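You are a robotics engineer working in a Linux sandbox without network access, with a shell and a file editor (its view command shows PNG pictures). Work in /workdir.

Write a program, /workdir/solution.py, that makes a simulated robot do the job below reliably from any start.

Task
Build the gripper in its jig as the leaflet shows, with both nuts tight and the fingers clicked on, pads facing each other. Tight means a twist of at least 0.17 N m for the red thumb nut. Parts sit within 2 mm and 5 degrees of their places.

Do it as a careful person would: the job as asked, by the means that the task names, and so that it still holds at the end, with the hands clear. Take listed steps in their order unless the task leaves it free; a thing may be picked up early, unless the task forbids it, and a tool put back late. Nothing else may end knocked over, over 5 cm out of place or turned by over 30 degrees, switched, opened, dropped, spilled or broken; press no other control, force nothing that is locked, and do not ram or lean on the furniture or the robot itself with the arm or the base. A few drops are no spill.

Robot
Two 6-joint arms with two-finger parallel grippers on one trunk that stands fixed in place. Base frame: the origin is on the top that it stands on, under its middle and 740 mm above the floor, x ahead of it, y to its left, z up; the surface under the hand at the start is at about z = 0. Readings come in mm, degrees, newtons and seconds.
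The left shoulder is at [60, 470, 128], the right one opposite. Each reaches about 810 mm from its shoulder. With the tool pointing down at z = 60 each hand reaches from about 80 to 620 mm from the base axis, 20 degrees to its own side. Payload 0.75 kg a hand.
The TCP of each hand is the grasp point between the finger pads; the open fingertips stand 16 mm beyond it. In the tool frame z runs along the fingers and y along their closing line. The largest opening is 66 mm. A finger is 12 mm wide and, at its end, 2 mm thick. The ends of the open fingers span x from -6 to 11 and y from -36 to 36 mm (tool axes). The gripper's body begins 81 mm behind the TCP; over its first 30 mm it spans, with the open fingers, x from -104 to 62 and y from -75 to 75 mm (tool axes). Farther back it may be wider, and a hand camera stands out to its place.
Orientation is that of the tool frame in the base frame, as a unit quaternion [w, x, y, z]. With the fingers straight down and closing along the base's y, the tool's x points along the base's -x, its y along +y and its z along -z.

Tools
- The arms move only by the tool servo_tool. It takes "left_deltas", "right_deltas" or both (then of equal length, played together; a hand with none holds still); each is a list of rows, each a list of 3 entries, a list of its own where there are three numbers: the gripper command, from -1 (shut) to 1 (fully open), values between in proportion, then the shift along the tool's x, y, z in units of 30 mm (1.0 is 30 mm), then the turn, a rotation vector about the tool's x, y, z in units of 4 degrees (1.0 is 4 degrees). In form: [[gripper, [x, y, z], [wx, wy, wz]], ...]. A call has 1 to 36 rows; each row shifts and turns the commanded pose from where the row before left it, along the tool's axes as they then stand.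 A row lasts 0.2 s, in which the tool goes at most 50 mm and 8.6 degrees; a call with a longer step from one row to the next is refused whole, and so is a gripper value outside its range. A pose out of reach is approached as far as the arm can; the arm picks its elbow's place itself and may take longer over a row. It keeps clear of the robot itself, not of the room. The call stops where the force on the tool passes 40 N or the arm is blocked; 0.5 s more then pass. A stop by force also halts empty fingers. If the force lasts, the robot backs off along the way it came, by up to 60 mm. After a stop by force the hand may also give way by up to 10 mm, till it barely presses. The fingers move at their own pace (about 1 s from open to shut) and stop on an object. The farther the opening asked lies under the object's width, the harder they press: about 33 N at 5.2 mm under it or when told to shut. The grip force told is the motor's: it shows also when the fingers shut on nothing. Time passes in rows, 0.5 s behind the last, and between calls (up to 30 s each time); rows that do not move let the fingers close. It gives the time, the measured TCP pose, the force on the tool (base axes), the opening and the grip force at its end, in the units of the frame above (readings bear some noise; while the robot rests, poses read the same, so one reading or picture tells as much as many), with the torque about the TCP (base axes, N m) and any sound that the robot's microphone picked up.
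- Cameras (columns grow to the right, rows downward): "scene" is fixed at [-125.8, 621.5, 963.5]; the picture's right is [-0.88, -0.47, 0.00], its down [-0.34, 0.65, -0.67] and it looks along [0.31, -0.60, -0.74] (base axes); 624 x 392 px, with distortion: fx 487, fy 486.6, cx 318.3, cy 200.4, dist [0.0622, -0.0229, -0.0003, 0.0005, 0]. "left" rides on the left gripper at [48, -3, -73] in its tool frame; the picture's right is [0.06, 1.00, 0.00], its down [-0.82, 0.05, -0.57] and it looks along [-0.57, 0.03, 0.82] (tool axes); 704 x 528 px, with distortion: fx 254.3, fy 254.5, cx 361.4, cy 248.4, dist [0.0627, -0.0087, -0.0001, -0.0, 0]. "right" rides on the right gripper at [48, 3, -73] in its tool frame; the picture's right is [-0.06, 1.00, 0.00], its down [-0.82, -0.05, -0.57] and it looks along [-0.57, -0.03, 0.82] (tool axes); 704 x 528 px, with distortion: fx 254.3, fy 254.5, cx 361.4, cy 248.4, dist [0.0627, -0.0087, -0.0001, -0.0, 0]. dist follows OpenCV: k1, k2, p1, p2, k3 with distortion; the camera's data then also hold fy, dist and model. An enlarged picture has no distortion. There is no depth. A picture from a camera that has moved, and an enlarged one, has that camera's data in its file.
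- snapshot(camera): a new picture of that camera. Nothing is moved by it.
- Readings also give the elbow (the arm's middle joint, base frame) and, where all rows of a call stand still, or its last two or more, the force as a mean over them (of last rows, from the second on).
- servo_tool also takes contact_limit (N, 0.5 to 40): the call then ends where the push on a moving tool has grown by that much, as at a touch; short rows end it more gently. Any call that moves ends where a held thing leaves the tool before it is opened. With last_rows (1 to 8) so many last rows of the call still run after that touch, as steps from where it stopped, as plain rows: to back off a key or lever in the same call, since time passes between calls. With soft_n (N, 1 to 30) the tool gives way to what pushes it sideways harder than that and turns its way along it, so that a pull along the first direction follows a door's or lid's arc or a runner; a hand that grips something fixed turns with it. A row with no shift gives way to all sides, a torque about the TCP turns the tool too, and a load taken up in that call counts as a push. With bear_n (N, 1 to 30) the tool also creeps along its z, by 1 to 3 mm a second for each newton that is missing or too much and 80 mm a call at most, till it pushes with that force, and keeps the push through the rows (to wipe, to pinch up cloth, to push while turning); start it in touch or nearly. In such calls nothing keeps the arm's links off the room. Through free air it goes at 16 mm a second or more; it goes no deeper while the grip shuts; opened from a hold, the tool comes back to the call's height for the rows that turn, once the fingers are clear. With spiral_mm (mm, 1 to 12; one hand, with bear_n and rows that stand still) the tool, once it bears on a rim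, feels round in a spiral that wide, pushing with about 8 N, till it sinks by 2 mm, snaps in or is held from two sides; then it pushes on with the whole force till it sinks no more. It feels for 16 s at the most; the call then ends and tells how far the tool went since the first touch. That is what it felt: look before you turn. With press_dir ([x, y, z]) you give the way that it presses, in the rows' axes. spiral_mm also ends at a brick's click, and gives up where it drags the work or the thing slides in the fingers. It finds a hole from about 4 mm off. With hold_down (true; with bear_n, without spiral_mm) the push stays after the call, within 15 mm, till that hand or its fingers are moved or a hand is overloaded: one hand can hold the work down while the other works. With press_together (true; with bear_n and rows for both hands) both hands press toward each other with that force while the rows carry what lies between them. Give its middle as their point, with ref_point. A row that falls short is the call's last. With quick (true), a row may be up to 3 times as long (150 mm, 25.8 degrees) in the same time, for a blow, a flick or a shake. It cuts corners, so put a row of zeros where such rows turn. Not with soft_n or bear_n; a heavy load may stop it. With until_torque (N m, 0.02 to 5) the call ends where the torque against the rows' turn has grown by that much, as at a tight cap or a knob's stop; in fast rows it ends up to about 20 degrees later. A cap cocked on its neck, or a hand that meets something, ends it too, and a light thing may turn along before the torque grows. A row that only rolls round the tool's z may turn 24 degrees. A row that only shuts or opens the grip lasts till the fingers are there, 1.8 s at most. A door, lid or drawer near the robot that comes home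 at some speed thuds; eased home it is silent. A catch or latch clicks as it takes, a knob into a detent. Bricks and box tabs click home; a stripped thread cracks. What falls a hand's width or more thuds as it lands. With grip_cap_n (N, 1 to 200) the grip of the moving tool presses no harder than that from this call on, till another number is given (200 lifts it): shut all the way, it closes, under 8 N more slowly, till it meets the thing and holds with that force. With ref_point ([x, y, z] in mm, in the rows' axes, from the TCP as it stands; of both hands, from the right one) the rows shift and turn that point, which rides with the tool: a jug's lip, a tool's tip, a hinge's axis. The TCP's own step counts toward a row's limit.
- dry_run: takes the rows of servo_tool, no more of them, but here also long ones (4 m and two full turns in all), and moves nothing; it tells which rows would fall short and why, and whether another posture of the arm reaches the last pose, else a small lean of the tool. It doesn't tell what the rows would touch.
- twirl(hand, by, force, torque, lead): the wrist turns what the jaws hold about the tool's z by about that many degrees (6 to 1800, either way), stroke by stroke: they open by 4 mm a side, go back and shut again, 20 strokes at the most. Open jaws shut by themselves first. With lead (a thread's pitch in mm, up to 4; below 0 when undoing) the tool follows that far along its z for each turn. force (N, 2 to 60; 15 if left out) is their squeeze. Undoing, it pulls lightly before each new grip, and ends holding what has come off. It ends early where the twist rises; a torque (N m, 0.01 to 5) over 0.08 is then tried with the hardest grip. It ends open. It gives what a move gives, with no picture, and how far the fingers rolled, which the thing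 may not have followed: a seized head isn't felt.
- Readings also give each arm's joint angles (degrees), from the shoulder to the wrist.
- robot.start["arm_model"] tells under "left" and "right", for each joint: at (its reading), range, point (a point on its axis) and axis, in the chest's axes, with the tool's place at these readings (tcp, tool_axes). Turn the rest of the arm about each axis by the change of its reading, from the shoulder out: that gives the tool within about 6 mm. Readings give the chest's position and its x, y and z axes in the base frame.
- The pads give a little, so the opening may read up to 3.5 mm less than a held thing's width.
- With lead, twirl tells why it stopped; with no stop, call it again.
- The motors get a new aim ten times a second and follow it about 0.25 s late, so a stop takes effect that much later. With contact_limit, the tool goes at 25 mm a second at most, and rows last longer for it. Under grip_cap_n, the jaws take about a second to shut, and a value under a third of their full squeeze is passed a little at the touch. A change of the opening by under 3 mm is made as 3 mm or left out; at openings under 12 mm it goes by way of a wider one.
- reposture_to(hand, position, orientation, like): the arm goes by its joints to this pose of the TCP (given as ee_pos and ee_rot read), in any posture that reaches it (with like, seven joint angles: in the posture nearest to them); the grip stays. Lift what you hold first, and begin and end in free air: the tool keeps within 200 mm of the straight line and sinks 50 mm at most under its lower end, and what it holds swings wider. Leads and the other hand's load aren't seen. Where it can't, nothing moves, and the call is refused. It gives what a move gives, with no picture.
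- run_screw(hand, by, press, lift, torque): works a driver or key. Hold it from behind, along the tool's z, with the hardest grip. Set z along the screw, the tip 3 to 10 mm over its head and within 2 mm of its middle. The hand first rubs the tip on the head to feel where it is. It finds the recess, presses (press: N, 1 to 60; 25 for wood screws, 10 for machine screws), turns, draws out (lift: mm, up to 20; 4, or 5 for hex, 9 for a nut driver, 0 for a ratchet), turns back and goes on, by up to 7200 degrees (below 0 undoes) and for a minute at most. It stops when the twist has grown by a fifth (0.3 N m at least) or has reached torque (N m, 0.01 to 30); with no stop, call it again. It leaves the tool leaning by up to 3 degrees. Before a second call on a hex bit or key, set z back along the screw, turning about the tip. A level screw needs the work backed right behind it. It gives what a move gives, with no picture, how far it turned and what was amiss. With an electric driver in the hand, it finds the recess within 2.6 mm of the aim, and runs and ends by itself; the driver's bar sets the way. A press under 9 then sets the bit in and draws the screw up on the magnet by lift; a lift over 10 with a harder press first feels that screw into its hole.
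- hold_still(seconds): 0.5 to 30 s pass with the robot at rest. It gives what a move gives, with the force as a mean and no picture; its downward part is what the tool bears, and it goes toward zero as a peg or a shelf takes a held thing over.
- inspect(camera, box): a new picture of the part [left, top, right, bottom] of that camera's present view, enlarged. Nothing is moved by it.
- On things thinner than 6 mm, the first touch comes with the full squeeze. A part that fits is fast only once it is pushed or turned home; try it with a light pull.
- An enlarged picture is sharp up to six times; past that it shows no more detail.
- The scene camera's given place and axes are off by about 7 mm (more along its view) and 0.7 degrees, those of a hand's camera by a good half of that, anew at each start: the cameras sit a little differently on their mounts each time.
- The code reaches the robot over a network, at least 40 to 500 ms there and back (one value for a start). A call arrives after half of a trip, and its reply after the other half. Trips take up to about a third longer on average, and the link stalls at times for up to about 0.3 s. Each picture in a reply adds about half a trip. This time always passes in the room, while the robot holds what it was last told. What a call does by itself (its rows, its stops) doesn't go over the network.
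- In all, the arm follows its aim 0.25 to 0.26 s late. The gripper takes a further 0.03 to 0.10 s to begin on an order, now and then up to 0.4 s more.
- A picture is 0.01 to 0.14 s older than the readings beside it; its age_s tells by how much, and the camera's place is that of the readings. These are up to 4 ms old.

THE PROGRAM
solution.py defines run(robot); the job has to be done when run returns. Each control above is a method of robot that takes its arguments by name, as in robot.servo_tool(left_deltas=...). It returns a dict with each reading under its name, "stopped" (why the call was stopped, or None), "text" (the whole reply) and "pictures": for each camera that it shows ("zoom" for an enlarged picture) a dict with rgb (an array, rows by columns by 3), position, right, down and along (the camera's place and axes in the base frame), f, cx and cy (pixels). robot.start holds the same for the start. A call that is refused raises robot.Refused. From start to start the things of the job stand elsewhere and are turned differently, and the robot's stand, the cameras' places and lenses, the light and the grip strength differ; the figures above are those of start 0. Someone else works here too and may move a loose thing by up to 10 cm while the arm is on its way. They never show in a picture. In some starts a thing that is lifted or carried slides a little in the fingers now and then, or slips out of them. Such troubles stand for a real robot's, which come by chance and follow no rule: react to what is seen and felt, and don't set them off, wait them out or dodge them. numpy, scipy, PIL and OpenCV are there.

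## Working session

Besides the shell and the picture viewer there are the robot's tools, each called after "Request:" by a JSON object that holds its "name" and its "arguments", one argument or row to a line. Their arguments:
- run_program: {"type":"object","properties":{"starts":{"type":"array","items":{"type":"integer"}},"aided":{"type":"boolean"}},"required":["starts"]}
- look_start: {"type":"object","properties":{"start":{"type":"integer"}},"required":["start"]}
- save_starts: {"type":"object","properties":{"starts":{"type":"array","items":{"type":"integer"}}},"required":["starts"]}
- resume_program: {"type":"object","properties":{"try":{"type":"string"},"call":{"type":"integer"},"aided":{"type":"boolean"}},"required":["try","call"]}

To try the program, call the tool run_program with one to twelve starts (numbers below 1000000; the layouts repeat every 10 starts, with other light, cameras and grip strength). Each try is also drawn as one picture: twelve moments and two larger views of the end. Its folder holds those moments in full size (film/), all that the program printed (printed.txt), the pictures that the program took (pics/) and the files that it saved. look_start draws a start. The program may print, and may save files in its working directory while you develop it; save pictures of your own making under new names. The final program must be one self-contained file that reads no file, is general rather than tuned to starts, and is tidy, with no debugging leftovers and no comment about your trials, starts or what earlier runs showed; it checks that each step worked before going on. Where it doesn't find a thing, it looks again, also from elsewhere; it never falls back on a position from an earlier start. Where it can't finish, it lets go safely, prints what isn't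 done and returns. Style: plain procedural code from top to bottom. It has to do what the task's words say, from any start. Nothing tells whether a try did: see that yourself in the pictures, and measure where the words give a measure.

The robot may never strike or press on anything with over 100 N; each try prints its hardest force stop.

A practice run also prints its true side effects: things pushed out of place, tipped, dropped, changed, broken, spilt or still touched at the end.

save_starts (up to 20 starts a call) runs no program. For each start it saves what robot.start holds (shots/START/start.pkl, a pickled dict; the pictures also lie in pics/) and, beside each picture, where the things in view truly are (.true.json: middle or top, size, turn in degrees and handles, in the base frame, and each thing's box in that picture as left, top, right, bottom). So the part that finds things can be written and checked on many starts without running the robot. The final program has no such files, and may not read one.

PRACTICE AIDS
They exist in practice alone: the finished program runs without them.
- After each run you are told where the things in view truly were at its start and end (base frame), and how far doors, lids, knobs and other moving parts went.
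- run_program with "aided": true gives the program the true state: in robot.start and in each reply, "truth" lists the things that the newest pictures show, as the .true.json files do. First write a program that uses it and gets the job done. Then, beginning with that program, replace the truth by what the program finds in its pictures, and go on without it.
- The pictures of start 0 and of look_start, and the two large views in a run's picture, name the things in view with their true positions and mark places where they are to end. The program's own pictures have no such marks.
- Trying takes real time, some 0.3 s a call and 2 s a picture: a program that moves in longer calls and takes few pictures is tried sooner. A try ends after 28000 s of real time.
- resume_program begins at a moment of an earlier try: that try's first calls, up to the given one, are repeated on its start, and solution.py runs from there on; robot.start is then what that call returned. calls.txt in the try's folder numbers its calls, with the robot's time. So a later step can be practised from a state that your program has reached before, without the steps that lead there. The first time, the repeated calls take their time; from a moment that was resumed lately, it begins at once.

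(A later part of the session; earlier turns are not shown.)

```bash
cd /workdir/dev/src; cat a_frames.py b_shapes.py c_vision.py
```

```text
"""Builds the small gripper in its jig.

The hand cameras first calibrate both arms on the jig and survey the bench. Each part is then
found, gripped, measured in the hand, lined up over its place, lowered and checked.
Lengths are in mm and angles in degrees; poses are 4 x 4 matrices.
"""
import contextlib
import functools
import itertools
import re

import cv2
import numpy as np
from numpy.linalg import inv, norm
from scipy.optimize import least_squares
from scipy.spatial import ConvexHull
from scipy.spatial.transform import Rotation


class Trouble(Exception):
    """A step did not work out."""


# ---------------------------------------------------------------- poses

def frame(p=(0, 0, 0), R=np.eye(3)):
    T = np.zeros(np.broadcast_shapes(np.shape(p)[:-1], np.shape(R)[:-2]) + (4, 4))
    T[..., :3, :3], T[..., :3, 3], T[..., 3, 3] = R, p, 1
    return T


def shift(x, y, z):
    return frame((x, y, z))


def spin(axis, degrees):
    i, j = {'x': (1, 2), 'y': (2, 0), 'z': (0, 1)}[axis]
    c, s = np.cos(np.radians(degrees)), np.sin(np.radians(degrees))
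    T = np.zeros(np.shape(c) + (4, 4)) + np.eye(4)
    T[..., i, i], T[..., j, j], T[..., j, i], T[..., i, j] = c, c, s, -s
    return T


def twist(v):
    """The pose given by a shift and a rotation vector."""
    v = np.array(v, float)
    return frame(v[..., :3], Rotation.from_rotvec(v[..., 3:], degrees=True).as_matrix())


def untwist(T):
    return np.concatenate([T[..., :3, 3], Rotation.from_matrix(T[..., :3, :3]).as_rotvec(degrees=True)], -1)


def carry(T, points):
    return np.asarray(points, float) @ T[..., :3, :3].swapaxes(-1, -2) + T[..., None, :3, 3]


def place_of(T):
    return T[..., :3, 3]


def gap_between(A, B):
    """The shift and turn from A to B, along the outer frame's axes."""
    return untwist(frame(place_of(B) - place_of(A), B[..., :3, :3] @ A[..., :3, :3].swapaxes(-1, -2)))


def nudged(T, step):
    """T shifted and turned about its own origin, along the outer frame's axes."""
    return frame(place_of(T) + place_of(step), step[..., :3, :3] @ T[:3, :3])


def lean_of(T):
    return np.degrees(np.arccos(T[..., 2, 2].clip(-1, 1)))


def raised(T, height):
    return frame(np.multiply.outer(height, (0, 0, 1))) @ T


SAME = np.eye(4)
DOWN = spin('y', 180)
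BOTH = (1, -1)


# ---------------------------------------------------------------- shapes

def box(x0, x1, y0, y1, z0, z1):
    return np.array(list(itertools.product((x0, x1), (y0, y1), (z0, z1))), float)


def disc(x, y, r, z, n=20):
    a = np.arange(n) * 2 * np.pi / n
    return np.c_[x + r * np.cos(a), y + r * np.sin(a), np.full(n, z)]


def turned(x, y, *profile):
    return np.vstack([disc(x, y, r, z) for r, z in profile])


def square(half, z):
    return np.array([(-half, -half, z), (half, -half, z), (half, half, z), (-half, half, z)])


def rounded(half, r, z0, z1):
    arc = disc(half - r, half - r, r, 0, 16)[:5]
    return np.vstack([arc * [sx, sy, 0] + [0, 0, z] for sx in BOTH for sy in BOTH for z in (z0, z1)])


def mirrored(points, axis):
    flip = np.where(np.arange(3) == axis, -1, 1)
    return np.vstack([points, np.multiply(points, flip)]).astype(float)


def depth_in(m, points):
    """How far points lie outside a model (below zero: inside)."""
    return np.maximum.reduceat(points @ m['planes'][:, :3].T + m['planes'][:, 3], m['first'], axis=-1).min(-1)


def model(solids, rims=(), step=1.5):
    """Convex solids and the rims of holes, as face planes and as samples along the edges."""
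    planes, rows = [], []

    def sample(a, b, n1, n2, rim):
        length = norm(b - a)
        n = max(1, int(length / step))
        rows.extend((*(a + t * (b - a)), *((b - a) / length), *n1, *n2, length / n, rim)
                    for t in (np.arange(n) + .5) / n)

    for points in solids:
        hull = ConvexHull(points)
        planes.append(np.unique(hull.equations.round(4) + 0.0, axis=0))
        normals = hull.equations[:, :3]
        for (i, k), j in np.ndenumerate(hull.neighbors):
            if j > i and normals[i] @ normals[j] < .9999:
                sample(*points[np.delete(hull.simplices[i], k)], normals[i], normals[j], 0)
    for points, side in rims:
        for a, b in zip(points, np.roll(points, 1, 0)):
            sample(a, b, (0, 0, side), (0, 0, side), 1)
    corners = np.vstack(solids)
    m = dict(solids=solids, rims=rims, planes=np.vstack(planes), first=np.cumsum([0] + [len(p) for p in planes[:-1]]),
             corners=corners, low=corners.min(0), high=corners.max(0))
    P, D, n1, n2, length, rim = np.split(np.array(rows), [3, 6, 9, 12, 13], axis=1)
    rim, smooth = rim[:, 0] > 0, (n1 * n2).sum(1) > .85
    a, b, c = (depth_in(m, P + .1 * d) < 0 for d in (n1 - n2, n2 - n1, n1 + n2))
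    keep = rim | ~c & (smooth | ~(a | b))
    m.update(P=P[keep], D=D[keep], n1=n1[keep], n2=n2[keep], length=length[keep, 0], crease=(rim | ~smooth)[keep])
    return m


def joined(members):
    """One model made of several, each at its own pose."""
    return model([carry(T, solid) for m, T in members for solid in m['solids']],
                 [(carry(T, points), side) for m, T in members for points, side in m['rims']], 2)


def skin(solids, step):
    """Points spread over the faces of convex solids."""
    points = []
    for solid in solids:
        for a, b, c in solid[ConvexHull(solid).simplices]:
            n = int(max(norm(a - b), norm(b - c), norm(c - a)) / step) + 1
            points += [(a * i + b * j + c * (n - i - j)) / n for i in range(n + 1) for j in range(n + 1 - i)]
    points = np.vstack(list(solids) + [points])
    spread = points[np.unique(np.round(points / step), axis=0, return_index=True)[1]]
    return np.unique(np.vstack([spread] + [s for s in solids if len(s) < 20]), axis=0)


def jig_shape():
    solids = [box(-92, 92, -42, 42, 0, 9)]
    for s in BOTH:
        solids.append(box(s * 65.5, s * 73.1, -25.5, 25.5, 8, 14.6))
        for u in BOTH:
            solids += [box(s * 45, s * 73.1, u * 24.5, u * 32.1, 8, 14.6), turned(s * 83, u * 32, (5, 8), (5, 14.2))]
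    return model(solids, step=2.5)


def plate_shape():
    studs = [turned(s * 53, 0, (2.9, 11), (2.9, 71), (2, 72)) for s in BOTH]
    return model([box(-65, 65, -24, 24, 0, 12.5)] + studs, [(square(17.8, 12.5), 1)])


def motor_shape():
    return model([rounded(17.5, 2.8, 0, 7), rounded(16.9, 2.8, 6, 27), rounded(17.5, 2.8, 26, 33),
                  turned(0, 0, (3, 32), (3, 54.1), (2.1, 55))])


def body_shape():
    walls = [box(-65, 65, s * 20.4, s * 24, 33, 44.5) for s in BOTH]
    islands = [box(s * 16, s * 65, -10, 10, 33, 44.5) for s in BOTH]
    holes = [(disc(s * 53, 0, 3.3, 44.5), 1) for s in BOTH] + [(disc(0, 0, 5, 34), 1)]
    return model([box(-65, 65, -24, 24, 0, 34)] + walls + islands, holes)


def pinion_shape():
    flank = [(r, half, z) for r, half in ((9.1, 1.6), (12.1, 1.3), (13.6, .6)) for z in (0, 8.4)]
    tooth = mirrored(flank + [(9.1, 1.1, 10), (13.05, .7, 10)], 1)
    teeth = [carry(spin('z', 30 * k), tooth) for k in range(12)]
    return model([turned(0, 0, (10, 0), (10, 10)), turned(0, 0, (6.7, 9), (6.7, 19.8))] + teeth,
                 [(disc(0, 0, 3.3, 19.8), 1)], step=1)


def rack_shape():
    tooth = mirrored([(2.6, -.4, 0), (.6, -4.7, 0), (2.6, -.4, 8.4), (.6, -4.7, 8.4), (1.5, -.4, 9.9),
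                      (.4, -4, 9.9)], 0)
    teeth = [tooth + [(k - 3.5) * 6.283, 0, 0] for k in range(8)]
    return model([box(-25.8, 27, -.7, 5, 0, 9.9), box(13, 27, -2, 5, 9.89, 20.5), box(15, 25, -1, 4, 19, 32)]
                 + teeth, step=1)


def cover_shape():
    rails = [box(-65, 65, s * 20.5, s * 24, 0, 7.5) for s in BOTH]
    ends = [box(s * 41, s * 65, -24, 24, 0, 7.5) for s in BOTH]
    holes = [(disc(x, 0, r, z), side) for x, r in ((-53, 3.3), (0, 7.5), (53, 3.3)) for z, side in ((7.5, 1), (0, -1))]
    return model([box(-65, 65, -12.5, 12.5, 0, 7.5)] + rails + ends, holes)


def nut_shape():
    return model([turned(0, 0, (6.5, 0), (6.5, 7)), turned(0, 0, (11.05, 6), (11.05, 13), (10.45, 14))],
                 [(disc(0, 0, 3.3, 14), 1), (disc(0, 0, 3.3, 0), -1)], step=1)


def finger_shape():
    blade = mirrored([(-6.7, 9, 15), (9, 9, 15), (-1.4, 9, 58), (-6.7, 9, 58)], 1)
    socket = np.array([(-5.2, 13.65, 0), (5.2, 13.65, 0), (5.2, 19.4, 0), (-5.2, 19.4, 0)])
    return model([box(-9, 9, -9, 23.5, 0, 16), blade, box(-9.7, -5.7, -8, 8, 33, 57)], [(socket, -1)], step=1)


SHAPES = dict(jig=jig_shape(), plate=plate_shape(), motor=motor_shape(), body=body_shape(), pinion=pinion_shape(),
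              rack=rack_shape(), cover=cover_shape(), nut=nut_shape(), finger=finger_shape())
SHAPES['assembly'] = model([box(-70, 70, -29, 29, 0, 95)], step=50)
SKINS = {kind: skin(m['solids'], 7) for kind, m in SHAPES.items()}

TIP, PAD = 16, 3.5  # where the fingertips end along the tool's z, and their middle along its x
JAW = [np.array([(8.5, 0, TIP), (-1.5, 0, TIP), (8.5, 1.7, TIP), (-1.5, 1.7, TIP), (18, 6, -36), (18.5, 24, -36),
                 (-27, 8, -55), (-27, 26, -55), (16.5, 8.5, -62), (16.5, 26, -62), (-24, 9, -62), (-24, 26, -62)]),
       np.array([(x, y, z) for x, z in ((16, -37), (22, -43), (22, -50), (19, -64), (10, -64)) for y in (8, 27)], float),
       box(-22, 20, 8, 30, -82, -62)]
JAWS = {s: model([solid * [1, s, 1] for solid in JAW], step=50) for s in BOTH}
JAW_POINTS = np.vstack([skin(JAW[:1], 5), skin(JAW[1:], 10)])
PALM_POINTS = skin([box(-20, 20, -69, 69, -105, -81), box(-25, 25, -28, 28, -215, -105), box(20, 62, -10, 10, -90, -70),
                    box(-104, -55, -22, 22, -130, -86), box(-55, -20, -14, 14, -135, -105)], 14)
PADDING = np.r_[np.tile(np.where(JAW_POINTS[:, 2] < -30, 2, 0), 2), np.full(len(PALM_POINTS), 6)]
MAST = model([turned(0, 0, (50.5, 0), (50.5, 45)), box(-31, 31, -31, 31, 40, 62), turned(0, 0, (30, 60), (30, 90)),
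              box(-24, 22, -25, 25, 88, 115), np.vstack([disc(-5, 0, 18, 100), disc(-140, 0, 18, 600)])], step=50)
ARM_FOOT = model([turned(0, 0, (102, 0), (102, 25)), turned(0, 0, (68, 20), (68, 150))], step=50)
FIXED = [(MAST, SAME)] + [(ARM_FOOT, shift(60, 470 * s, 0)) for s in BOTH]

# ---------------------------------------------------------------- fitting models to pictures

def pixel(view, points):
    """Where points given in the camera's frame lie in the picture."""
    return points[..., :2] / points[..., 2:] * view['f'] + view['centre']


def hidden(points, m, T, grow):
    """Which points (camera frame) lie behind the model that stands at T (camera frame)."""
    back, planes = inv(T), m['planes']
    here = carry(back, points) @ planes[:, :3].T + planes[:, 3] - grow
    eye = planes[:, :3] @ place_of(back) + planes[:, 3] - grow
    with np.errstate(all='ignore'):
        t = here / (here - eye)
    enter = np.maximum.reduceat(np.where(here > 0, np.where(eye > 0, 2, t), 0), m['first'], axis=1)
    leave = np.minimum.reduceat(np.where((here <= 0) & (eye > 0), t, 1), m['first'], axis=1)
    return (enter < leave).any(1)


def in_sight(view, points, others):
    """Which points (camera frame) are inside the picture and behind none of the others."""
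    u = pixel(view, points)
    seen = (points[:, 2] > 5) & (u > 3).all(1) & (u < view['size'] - 4).all(1)
    back = inv(view['T'])
    for m, T, grow in others:
        if seen.any():
            seen[seen] = ~hidden(points[seen], m, back @ T, grow)
    return seen


def outline(view, m, T, others):
    """The edge samples that show with the model at T."""
    local = inv(view['T']) @ T
    ray = place_of(inv(local)) - m['P']
    front1, front2 = (ray * m['n1']).sum(1) > 0, (ray * m['n2']).sum(1) > 0
    i = np.flatnonzero((front1 != front2) | m['crease'] & front1)
    return i[in_sight(view, carry(local, m['P'][i]), [(m, T, -.06), *others])]


def nearest_edges(view, points, directions, reach):
    """For each sample: the nearest strong edge across it, its normal, its weight and the pixels per mm."""
    u = pixel(view, points)
    along = pixel(view, points + .1 * directions) - u
    scale = norm(along, axis=1) + 1e-9
    along /= scale[:, None]
    normal = np.c_[-along[:, 1], along[:, 0]]
    steps = np.arange(-np.ceil(reach) - 2, np.ceil(reach) + 3)
    profile = 0
    for k in (-1.5, 0, 1.5):
        at = (u[:, None] + normal[:, None] * steps[:, None] + k * along[:, None]).astype(np.float32)
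        profile = profile + cv2.remap(view['image'], at, None, cv2.INTER_LINEAR, borderMode=cv2.BORDER_REPLICATE) / 3
    slope = norm(profile[:, 2:] - profile[:, :-2], axis=2) / 2
    a, b, c = slope[:, :-2], slope[:, 1:-1], slope[:, 2:]
    peak = (b > a) & (b >= c)
    offset = steps[2:-2] + np.where(peak, .5 * (a - c) / np.minimum(a - 2 * b + c, -1e-9), 0)
    contrast = np.where(peak, b / (profile[:, 2:-2].mean(2) + 25), 0)
    contrast[contrast < .008] = 0
    best = np.arange(len(u)), (contrast / (contrast + .04) * np.exp(-.5 * (offset / reach / .6) ** 2)).argmax(1)
    return u + normal * offset[best][:, None], normal, contrast[best] / (contrast[best] + .03), scale * 10


def fit(view, m, T, others, doubt, reaches, prior=None, axes=SAME):
    """Pulls a model onto the picture's edges. doubt is how far off the prior pose may be, along and about the
    axes. Gives the pose, the share of its edges that were found, and how firmly they hold it."""
    prior = T if prior is None else prior
    give = np.kron(np.eye(2), axes[:3, :3]) / doubt
    back, stiffness = inv(view['T']), give @ give.T
    grain = max(1, view['f'] / norm(carry(back @ T, m['P']), axis=1).mean() / 3)  # the models are good to 1/3 mm
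    for n, reach in enumerate(np.multiply(reaches, grain)):
        if n % 2 == 0:
            i = outline(view, m, T, others)
            if len(i) < 12:
                return T, 0, np.zeros((6, 6))
        local = back @ T
        found, normal, weight, scale = nearest_edges(view, carry(local, m['P'][i]), m['D'][i] @ local[:3, :3].T, reach)
        share, spread = np.minimum(m['length'][i] * scale / 5, 1), reach / 4
        for _ in range(4):
            P = carry(back @ T, m['P'][i])
            miss = ((found - pixel(view, P)) * normal).sum(1)
            G = np.c_[normal, -(normal * P[:, :2]).sum(1) / P[:, 2]] * view['f'] / P[:, 2:] @ back[:3, :3]
            J = np.c_[G, np.radians(np.cross(m['P'][i] @ T[:3, :3].T, G))]
            W = weight * share / (1 + (miss / spread) ** 2) ** 2 / spread ** 2 / 4
            firm = J.T @ (J * W[:, None])
            step = twist(np.linalg.solve(firm + stiffness, J.T @ (W * miss) + stiffness @ gap_between(T, prior)))
            T = nudged(T, step)
    return T, (share * np.minimum(weight / .4, 1) * np.exp(-.5 * (miss / grain) ** 2)).sum() / share.sum(), firm


def fit_well(view, m, T, others, doubt, prior=None, axes=SAME, tries=6, good=.85, reaches=(12, 8, 5, 3, 2)):
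    """The best of several fits begun around T."""
    prior = T if prior is None else prior
    scatter = np.random.default_rng(0)
    best = fit(view, m, T, others, doubt, reaches, prior, axes)
    for _ in range(tries):
        if best[1] >= good:
            break
        step = twist(np.kron(np.eye(2), axes[:3, :3]) @ (scatter.normal(size=6) * np.minimum(doubt, 2)))
        best = max(best, fit(view, m, nudged(best[0], step), others, doubt, reaches, prior, axes), key=lambda result: result[1])
    return best


def edge_maps(view, scale):
    """Edge strength in eight directions, in the picture shrunk by scale."""
    if scale not in view['edges']:
        image = np.log(cv2.resize(view['image'], None, fx=scale, fy=scale, interpolation=cv2.INTER_AREA) + 25)
        gx, gy = cv2.Sobel(image, -1, 1, 0) / 8, cv2.Sobel(image, -1, 0, 1) / 8
        maps = np.array([norm(gx * float(np.cos(a)) + gy * float(np.sin(a)), axis=2) for a in np.arange(8) * np.pi / 8])
        maps = np.maximum(maps - .8 * np.roll(maps, 4, 0), 0)
        maps /= maps + .03
        view['edges'][scale] = np.array([cv2.GaussianBlur(g, (0, 0), .8) - .7 * cv2.blur(g, (11, 11)) for g in maps])
    return view['edges'][scale]


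def grid(span, step, axes=np.eye(3)[:2]):
    ticks = np.arange(-round(span / step), round(span / step) + 1) * step
    return np.stack(np.meshgrid(*[ticks] * len(axes)), -1).reshape(-1, len(axes)) @ axes


def search(view, m, poses, offsets, step, others):
    """Tries each pose at each offset; gives the score and the best place of each pose, the best first."""
    back, results = inv(view['T']), []
    scale = 2 ** min(0, round(2 * np.log2(1.5 * max((back @ poses[0])[2, 3], 20) / step / view['f'])) / 2)
    maps, moves = np.pad(edge_maps(view, scale), ((0, 0), (1, 1), (1, 1))), (back[:3, :3] @ offsets.T)[..., None].astype(np.float32)
    for T in poses:
        i = outline(view, m, T, others)
        if len(i) < 12:
            continue
        P = carry(back @ T, m['P'][i])
        along = pixel(view, P + .1 * m['D'][i] @ (back @ T)[:3, :3].T) - pixel(view, P)
        run = np.cumsum(norm(along, axis=1) * m['length'][i])
        j = np.searchsorted(run, (np.arange(150) + .5) / 150 * run[-1])
        way = np.round(np.arctan2(along[j, 1], along[j, 0]) / np.pi * 8 + 4).astype(np.int32) % 8
        x, y, z = P[j].T.astype(np.float32)[:, None] + moves
        column, row = ((side * (view['f'] * scale) / z + float((centre + .5) * scale + 1)).clip(0, size - 1).astype(np.int32)
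                       for side, centre, size in zip((x, y), view['centre'], maps.shape[:0:-1]))
        scores = maps.take((way * maps.shape[1] + row) * maps.shape[2] + column, mode='clip').mean(1)
        results.append((scores.max(), frame(offsets[scores.argmax()]) @ T))
    return sorted(results, key=lambda result: -result[0])


def yawed(T, degrees):
    """T turned about the upright through its origin."""
    return frame(place_of(T), (spin('z', degrees) @ T)[..., :3, :3])
```

```bash
cd /workdir/dev/src; cat d_arm.py e_look.py f_find.py
```

```text
# ---------------------------------------------------------------- the arms

SIDES = {'left': 1, 'right': -1}
JOINT_AXES = 'zyyzyz'
JOINT_RANGE = np.array([(-150, 150), (-80, 76), (17, 160), (-115, 115), (14, 121), (-169, 169)])
FRICTION = np.array([.16, .95, .42, .13, .18, .22])  # how far each joint trails its aim
SCATTER = np.array([.08, .12, .18, .11, .14, .1])  # and by how much it misses a step
STIFFNESS = np.array([5, 9, 4.5, .9, .9, .18])  # N m for a degree
# What is calibrated for each arm: joint offsets, joint sag, the camera's mount, the arm's foot.
FLAW_SIZE = np.array([1.2, .7, .7, 2, 1.5, 1.5] + [.001, .08, .08, .08, .08, .001] + [3, 3, 5.5, .4, .4, .4] + [.7] * 3)

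robot = None
arms = {}
world = {}


def new_arm(hand):
    points = np.array(robot.start['arm_model'][hand]['point'])
    shoulder, elbow, wrist = points[[1, 3, 5]]
    tcp = np.array(robot.start['arm_model'][hand]['tcp'])
    picture = robot.start['pictures'][hand]
    arm = dict(hand=hand, side=SIDES[hand], shoulder=shoulder + [0, 0, robot.start['chest position'][2]],
               links=(0, 0, norm(elbow - shoulder), norm(wrist - elbow), 0, norm(tcp - wrist)),
               lens={key: picture[key] for key in ('f', 'cx', 'cy', 'dist')}, size=np.array(picture['rgb'].shape[1::-1]),
               flaws=np.zeros(len(FLAW_SIZE)), skew=np.zeros(3), fix=SAME, grip=1, held=None, busy=False)
    take_readings(arm, robot.start)
    arm['mount'] = inv(arm['reading']) @ camera_frame(picture)
    arm['aim'] = arm['q']
    return arm


def camera_frame(picture):
    axes = np.c_[picture['right'], picture['down'], picture['along']]
    return frame(picture['position'], Rotation.from_matrix(axes).as_matrix())


def take_readings(arm, reply):
    hand = arm['hand']
    arm['reading'] = frame(reply[hand + '_ee_pos'], Rotation.from_quat(np.roll(reply[hand + '_ee_rot'], -1)).as_matrix())
    arm['q'] = solve(arm, frame(arm['skew']) @ arm['reading'])
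    arm['gap'] = reply[hand + '_finger_gap']


def chain(arm, q):
    """The frames of the six joints; the last is the tool's."""
    frames = [frame(arm['shoulder'])]
    for j, (axis, length) in enumerate(zip(JOINT_AXES, arm['links'])):
        frames.append(frames[-1] @ shift(0, 0, length) @ spin(axis, q[..., j]))
    return frames[1:]


def solve(arm, T):
    """The joint angles for a tool pose, elbow up."""
    _, _, upper, fore, _, tool = arm['links']
    x, y, z = np.moveaxis(place_of(T) - tool * T[..., :3, 2] - arm['shoulder'], -1, 0)
    elbow = np.arccos(np.clip((x * x + y * y + z * z - upper ** 2 - fore ** 2) / (2 * upper * fore), -1, 1))
    waist = np.arctan2(y, x)
    shoulder = np.arctan2(np.hypot(x, y), z) - np.arctan2(fore * np.sin(elbow), upper + fore * np.cos(elbow))
    R = spin('y', -np.degrees(shoulder + elbow)) @ spin('z', -np.degrees(waist)) @ T
    return np.degrees(np.stack([waist, shoulder, elbow, np.arctan2(R[..., 1, 2], R[..., 0, 2]),
                                np.arccos(np.clip(R[..., 2, 2], -1, 1)), np.arctan2(R[..., 2, 1], -R[..., 2, 0])], -1))


def jacobian(arm, q, point):
    """How a point riding on the tool (tool frame) shifts and turns for a degree of each joint."""
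    frames = chain(arm, q)
    axes = np.stack([T[..., :3, 'xyz'.index(axis)] for T, axis in zip(frames, JOINT_AXES)], -2)
    levers = carry(frames[-1], [point]) - np.stack([place_of(T) for T in frames], -2)
    return np.concatenate([np.radians(np.cross(axes, levers)), axes], -1).swapaxes(-1, -2)


def bend(arm, q):
    """By how much the joints truly stand off their readings."""
    return arm['flaws'][:6] - arm['flaws'][6:12] * np.degrees(jacobian(arm, q, (-10, 0, -120))[..., 2, :]) / 100


def tool_at(arm, q=None):
    """The true pose of the tool at these joint readings."""
    q = arm['q'] if q is None else q
    return arm['fix'] @ frame(arm['flaws'][18:]) @ chain(arm, q + bend(arm, q))[-1]


def camera_mount(arm):
    return arm['mount'] @ twist(arm['flaws'][12:18])


def joints_for(arm, T):
    """The joint readings at which the tool truly has this pose."""
    q = solve(arm, frame(-arm['flaws'][18:]) @ inv(arm['fix']) @ T)
    return q - bend(arm, q)


def in_reach(arm, T):
    q = joints_for(arm, T)
    return ((q > JOINT_RANGE[:, 0]) & (q < JOINT_RANGE[:, 1])).all(-1)


# ---------------------------------------------------------------- looking

def aim_view(view):
    """Gives a view its true camera pose and the place of the hand's own fingers."""
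    arm = arms[view['hand']]
    view['tool'] = tool_at(arm, view['q'])
    view['T'] = view['tool'] @ camera_mount(arm)
    view['above'] = {}
    view['fixed'] = [(JAWS[s], view['tool'] @ shift(0, s * view['gap'] / 2, 0), 2.) for s in BOTH] + [(MAST, SAME, 4.)]
    return view


def make_view(arm, picture):
    camera = camera_frame(picture)
    return aim_view(dict(hand=arm['hand'], camera=camera, reading=arm['reading'], gap=arm['gap'], edges={},
                         q=solve(arm, camera @ inv(arm['mount'])), f=picture['f'],
                         centre=np.array([picture['cx'], picture['cy']]), size=np.array(picture['rgb'].shape[1::-1]),
                         image=cv2.GaussianBlur(picture['rgb'].astype(np.float32), (0, 0), .8)))


def look(arm, points=None, margin=8):
    """A picture from the hand, enlarged on the given points."""
    lens, size = arm['lens'], arm['size']
    middle, half = size / 2, size / 2
    if points is not None:
        P = carry(inv(tool_at(arm) @ camera_mount(arm)), points)
        ahead = np.maximum(P[:, 2:], 20)
        rays = np.vstack([(P[:, :2] + s * margin) / ahead for s in BOTH]).clip(-1.5, 1.5)
        u = rays * (1 + lens['dist'][0] * (rays ** 2).sum(1, keepdims=True)) * lens['f'] + [lens['cx'], lens['cy']]
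        low, high = u.min(0).clip(0, size), u.max(0).clip(0, size)
        half = size / 2 * np.clip(((high - low) / size).max(), max(lens['f'] / ahead.mean() / 7, 1 / 6), 1)
        middle = ((low + high) / 2).clip(half, size - half)
    reply = robot.inspect(camera=arm['hand'], box=[int(round(v)) for v in (*(middle - half), *(middle + half))])
    listen(reply)
    view = make_view(arm, reply['pictures']['zoom'])
    arm['q'] = view['q']
    follow_hand(arm)
    return view


def match_readings(arm, views):
    """Finds the camera's given mount, and the small offset between its given place and the pose readings."""
    tools, cameras = (np.array([view[key] for view in views]) for key in ('reading', 'camera'))
    A = np.vstack([np.c_[T[:3, :3], np.eye(3)] for T in tools] + [np.c_[np.zeros((3, 3)), np.diag([.2, .2, 2])]])
    answer = np.linalg.lstsq(A, np.r_[(place_of(cameras) - place_of(tools)).ravel(), 0, 0, 0], rcond=None)[0]
    turn = Rotation.from_matrix((inv(tools) @ cameras)[:, :3, :3]).mean().as_matrix()
    arm['mount'], arm['skew'] = frame(answer[:3], turn), answer[3:]
    for view in views:
        view['q'] = solve(arm, view['camera'] @ inv(arm['mount']))


def note_jig(view, T, firm):
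    """Keeps a measured pose of the jig, with its weights, for the calibration."""
    spread = inv(firm + 1e-3 * np.eye(6)) * 4 + np.diag([.15, .15, .15, .05, .05, .04]) ** 2
    view['jig'] = inv(view['T']) @ T
    view['weights'] = np.linalg.cholesky(inv(spread)).T


def calibrate(views):
    """Finds the flaws of both arms, and the jig's place, that best explain all sightings of the jig."""
    n = len(FLAW_SIZE)
    sets = [(arm, [view for view in views if view['hand'] == hand and 'jig' in view]) for hand, arm in arms.items()]
    data = [[np.array([view[key] for view in seen]) for key in ('q', 'jig', 'weights')] for _, seen in sets]

    def misses(x):
        world['jig'] = shift(x[0], x[1], 0) @ spin('z', x[2])
        out = []
        for (arm, seen), (q, jig, weights), flaws in zip(sets, data, x[3:].reshape(2, n)):
            arm['flaws'] = flaws * FLAW_SIZE
            if seen:
                miss = (weights @ gap_between(world['jig'], tool_at(arm, q) @ camera_mount(arm) @ jig)[..., None])[..., 0]
                out.append((miss / (1 + (miss ** 2).sum(1, keepdims=True) / 25) ** .3).ravel())
        return np.concatenate(out + [x[3:]])

    start = np.concatenate([untwist(world['jig'])[[0, 1, 5]]] + [arm['flaws'] / FLAW_SIZE for arm in arms.values()])
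    misses(least_squares(misses, start, method='lm', ftol=1e-4, max_nfev=1500).x)
    for view in views:
        aim_view(view)


# ---------------------------------------------------------------- finding the parts

# For each kind: how many there are, its colours, after what turn it is the same again, and how it lies at first.
KINDS = dict(jig=(1, ('dark',), 180, SAME), body=(1, ('light',), 180, SAME), plate=(1, ('light',), 180, SAME),
             cover=(1, ('dark',), 180, SAME), finger=(2, ('orange', 'dark'), 360, spin('y', 103.4)),
             motor=(1, ('light', 'dark'), 90, SAME), pinion=(1, ('brass',), 30, SAME), nut=(2, ('red',), 18, SAME),
             rack=(2, ('light', 'dark'), 360, SAME))
ON_BENCH = (20, 20, .8, .4, .4, 20)
CELL = 4
BENCH = np.stack(np.meshgrid(np.arange(-300, 600, CELL), np.arange(-600, 600, CELL), [0.], indexing='ij'), -1)[:, :, 0]

parts = []


def resting(kind, turn):
    """The part turned so and set on the bench, its middle over the origin."""
    corners = carry(turn, SHAPES[kind]['corners'])
    low, high = corners.min(0), corners.max(0)
    return shift(*-(low + high)[:2] / 2, -low[2]) @ turn


def middle(part):
    m = SHAPES[part['kind']]
    return carry(part['T'], [(m['low'] + m['high']) / 2])[0]


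def loose_parts():
    return [part for part in parts if not (part['fitted'] or part.get('started'))]


def around(view, *left_out):
    """All that may hide something in this view."""
    return view['fixed'] + [(SHAPES[part['kind']], part['T'], .3) for part in parts
                            if not any(part is other for other in left_out)]


def from_above(view, layer, height):
    """A layer of the picture, laid out on the bench's grid at this height."""
    if height not in view['above']:
        P = carry(inv(view['T']), BENCH + [0, 0, height])
        near = (P[..., 2:] > 20) & (norm(P, axis=-1, keepdims=True) < 520)
        view['above'][height] = np.where(near, pixel(view, P), -9).astype(np.float32)
    return cv2.remap(layer.astype(np.float32), view['above'][height], None, cv2.INTER_LINEAR)


def silhouette(view, things, rim=5):
    mask = np.zeros(view['size'][::-1], np.uint8)
    for m, T, _ in things:
        for solid in m['solids']:
            P = carry(inv(view['T']) @ T, solid)
            if P[:, 2].max() > 3:
                P[:, 2] = np.maximum(P[:, 2], 3)
                cv2.fillConvexPoly(mask, cv2.convexHull(pixel(view, P).clip(-2e4, 2e4).astype(np.int32)), 1)
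    return cv2.dilate(mask, np.ones((rim, rim))) > 0


def colours(view):
    """Sorts the pixels by how they differ from the blue bench top."""
    if 'colours' not in view:
        red, green, blue = np.log(np.moveaxis(view['image'], 2, 0) + 5)
        tones = np.array([blue - red, green - (red + blue) / 2, (red + green + blue) / 3])
        sample = tones[:, ~silhouette(view, view['fixed']) & (tones[2] > np.percentile(tones[2], 75) - .7)]
        sample = sample[:, sample[0] >= np.percentile(sample[0], 88) - .1]
        cold, hue, bright = tones - np.median(sample, 1)[:, None, None]
        warm = cold < -.5
        dark = ~warm & ((bright < -.7) | (bright < -.35) & (cold < -.11))
        red, brass = warm & (hue < .2 * cold), warm & (hue > -.035 * cold)
        view['colours'] = dict(red=red, brass=brass, orange=warm & ~red & ~brass, dark=dark,
                               light=~warm & ~dark & (cold < -.11), bench=~dark & (cold >= -.11))
    return view['colours']


def likely_places(view, kind, rest):
    """Where a patch of the part's colour and size lies, with bench top around it."""
    _, names, period, _ = KINDS[kind]
    corners = carry(rest, SHAPES[kind]['corners'])
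    half, height = corners.max(0)[:2], 8 if kind == 'plate' else min(round(corners[:, 2].max() / 8) * 4, 24)
    if 'off bench' not in view['above']:
        view['above']['off bench'] = off_bench(view)
    known, layers = silhouette(view, around(view)) | view['above']['off bench'], colours(view)
    own, first, bench = (from_above(view, layer, height) for layer in (
        np.any([layers[name] for name in names], 0) & ~known, layers[names[0]] & ~known, layers['bench'] | known))
    if first.sum() < 3:
        return []
    first = cv2.blur(first, (int(half.max() / CELL) | 1,) * 2) > .1
    patch = grid(norm(half) + 20, CELL)
    side = int(round(len(patch) ** .5))
    yaws = np.arange(0, 180, 15) if np.ptp(half) > 2 else np.arange(0, period, 30)
    scores = []
    for yaw in yaws:
        out = (np.abs(carry(spin('z', -yaw), patch)[:, :2]) - half).max(1).reshape(side, side).T
        inside, outside = (cv2.filter2D(layer, -1, (mask / mask.sum()).astype(np.float32))
                           for layer, mask in ((own, out < 0), (bench, (out > 4) & (out < 20))))
        scores.append(inside * outside * first)
    best, which = np.max(scores, 0), np.argmax(scores, 0)
    places = []
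    while best.max() > .2 and len(places) < 4:
        cell = np.unravel_index(best.argmax(), best.shape)
        places.append((best.max(), view, frame(BENCH[cell]) @ spin('z', yaws[which[cell]])))
        best[norm(BENCH - BENCH[cell], axis=2) < half.max() + 10] = 0
    return places


def likeness(view, kind, T, others):
    """How well the colours in and around the part's outline suit it, and how much of it shows."""
    layers, known = colours(view), silhouette(view, others) | view['above'].get('off bench', False)
    inside, wider = (silhouette(view, [(SHAPES[kind], T, 0)], rim) & ~known for rim in (1, 21))
    ring = wider & ~silhouette(view, [(SHAPES[kind], T, 0)], 9)
    whole = dict(view, centre=view['centre'] + 5e3, size=view['size'] + 1e4)
    shown = len(outline(view, SHAPES[kind], T, others)) / max(1, len(outline(whole, SHAPES[kind], T, [])))
    filled = (inside & ~layers['bench']).sum() / max(inside.sum(), 1)
    clear = (ring & layers['bench']).sum() / max(ring.sum(), 1)
    return min(1, shown + .2) * min(1, filled + .3) * min(1, clear + .25)


def match(view, kind, spot, rest, doubt=ON_BENCH, tries=0):
    """Fits the part near a likely place."""
    m, others = SHAPES[kind], around(view)
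    period = KINDS[kind][2] if rest[2, 2] ** 2 > .99 else 360
    large = np.ptp(carry(rest, m['corners'])[:, 0]) > 100
    turns = np.add.outer(np.arange(0, period, 180), (-16, -8, 0, 8, 16)) if large else np.arange(0, period, 10)
    span = 30 if large else 16
    results = search(view, m, spot @ spin('z', turns.ravel()) @ rest, grid(span, 2), 2, others)
    starts = [T for _, T in results[:1]] + [T for _, T in results[1:] if T[:2, :3].ravel() @ results[0][1][:2, :3].ravel() < 0][:1]
    fits = [fit_well(view, m, T, others, doubt, tries=tries, reaches=(8, 5, 3, 2)) for T in starts]
    return [dict(kind=kind, T=T, score=quality * likeness(view, kind, T, others), firm=firm, view=view, fitted=False)
            for T, quality, firm in fits]


def overlaps(part):
    m = SHAPES[part['kind']]
    return any((depth_in(SHAPES[other['kind']], carry(inv(other['T']) @ part['T'], m['P'][::5])) < 0).mean() > .05
               for other in parts)


def find(views, kind, rests, doubt=ON_BENCH):
    """Matches for a part of this kind that is not yet known, the best first."""
    places = [(*place, rest) for rest in rests for view in views for place in likely_places(view, kind, rest)]
    found = []
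    for n, (_, view, spot, rest) in enumerate(sorted(places, key=lambda place: -place[0])[:8 + 2 * len(rests)]):
        found += [part for part in match(view, kind, spot, rest, doubt) if part['score'] > .35 and not overlaps(part)]
        if any(part['score'] > .88 - .04 * n for part in found):
            break
    return sorted(found, key=lambda part: -part['score'])


def sunk(kind, T):
    """How deep a part at this pose would be in the bench or in something else."""
    points = carry(T, SKINS[kind])
    return -min(distances(points, obstacles()).min(), points[:, 2].min())


def own_colour(view, kind):
    others = view['fixed'][:2] + [(SHAPES[part['kind']], part['T'], 0) for part in loose_parts()]
    return np.any([colours(view)[name] for name in KINDS[kind][1]], 0) & ~silhouette(view, others)


def match_askew(view, kind, T):
    """Fits a part that may lean any way."""
    m, others = SHAPES[kind], around(view)
    T, quality, _ = fit_well(view, m, T, others, (8, 8, 8, 8, 8, 8), tries=2, reaches=(8, 5, 3, 2))
    inside = silhouette(view, [(m, T, 0)], 1) & ~silhouette(view, view['fixed'][:2])
    filled = (inside & own_colour(view, kind)).sum() / max(inside.sum(), 1)
    return dict(kind=kind, T=T, score=quality * min(1, filled + .2) * (sunk(kind, T) < 5), fitted=False, askew=True)


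def find_askew(view, kind, spot, n=2000):
    """Matches for a part that lies on something else near this spot, the best first. Poses are drawn by chance
    and tried on the edges of the part's own colour, and the best of them are varied in ever finer steps."""
    m, rests, hand = SHAPES[kind], np.array(rests_of(kind)), view['fixed'][:2]
    dice = np.random.default_rng(int(view['T'][0, 3] ** 2))
    masked = dict(view, edges={}, image=view['image'] * cv2.blur(own_colour(view, kind).astype(np.float32), (3, 3))[..., None])
    turns = twist(dice.normal(size=(n, 6)) * [0, 0, 0, 20, 20, 0]) @ spin('z', dice.uniform(0, 360, n))
    turns = turns @ rests[dice.integers(-len(rests) // 2, len(rests), n).clip(0)]
    top = max(carry(part['T'], SHAPES[part['kind']]['corners'])[:, 2].max() for part in parts if part['fitted'])
    poses = frame(spot) @ raised(turns, dice.uniform(0, top, n) - carry(turns, m['corners'])[..., 2].min(1))
    grain, starts, found = 4 if norm(m['high'] - m['low']) > 100 else 2.5, [], []
    for _, T in search(masked, m, poses, grid(80, grain), grain, hand)[:400]:
        if len(starts) < 24 and sunk(kind, T) < 12:
            starts += [T] * all(norm(gap_between(T, other @ same_turns(kind)), axis=1).min() > 22 for other in starts)
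    for T in starts:
        for step in (4, 3, 2, 1.4):
            steps = twist(np.r_[np.zeros((1, 6)), dice.normal(size=(16, 6))] * [0, 0, 2, 2.5, 2.5, 1.5] * step)
            results = search(masked, m, nudged(T, steps), grid(3 * step, step * grain / 4), step * grain / 4, hand)
            T = next((better for _, better in results if sunk(kind, better) < 3 * step), T)
        found.append(match_askew(view, kind, T))
    return sorted(found, key=lambda part: -part['score'])


def map_bench(views):
    """Finds the bench top, and how high the large unknown things on it (the leaflet) can be."""
    seen = np.any([from_above(view, colours(view)['bench'] & ~silhouette(view, view['fixed']), 0) > .9 for view in views], 0)
    _, labels, stats, _ = cv2.connectedComponentsWithStats(seen.astype(np.uint8))
    world['bare'] = labels == 1 + stats[1:, cv2.CC_STAT_AREA].argmax()
    top = cv2.fillConvexPoly(np.zeros(seen.shape, np.uint8), cv2.convexHull(cv2.findNonZero(world['bare'].astype(np.uint8))), 1) > 0
    unknown = (~seen & (distances(BENCH + [0, 0, 3], obstacles()) > 12)).astype(np.uint8)
    large = cv2.morphologyEx(unknown, cv2.MORPH_OPEN, cv2.getStructuringElement(cv2.MORPH_ELLIPSE, (25, 25)))
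    world['off bench'] = (large > 0) | ~top
    leaflet = leaflet_side(top, cv2.dilate(large, np.ones((5, 5))))
    slope = 2 * CELL * cv2.distanceTransform(cv2.dilate(leaflet, np.ones((1, 71))), cv2.DIST_L2, 5)
    world['heights'] = np.minimum(slope, 280) * cv2.dilate(leaflet, np.ones((1, 13)))


def leaflet_side(top, large):
    """The large unknown patches that stand on the bench top, as against the floor around it."""
    inner = cv2.morphologyEx(top * large, cv2.MORPH_OPEN, np.ones((11, 11)))
    return cv2.dilate(inner, np.ones((21, 21))) * large


def off_bench(view):
    """The pixels that look past the free bench top."""
    rows, columns = np.indices(view['size'][::-1])
    rays = np.dstack([(np.dstack([columns, rows]) - view['centre']) / view['f'], np.ones(rows.shape)]) @ view['T'][:3, :3].T
    ground = place_of(view['T']) + rays * view['T'][2, 3] / np.maximum(-rays[..., 2:], 1e-3)
    cells = ((ground - BENCH[0, 0])[..., 1::-1] / CELL).astype(np.float32)
    return cv2.remap(world['off bench'].astype(np.uint8), cells, None, cv2.INTER_NEAREST, borderValue=1) > 0
```

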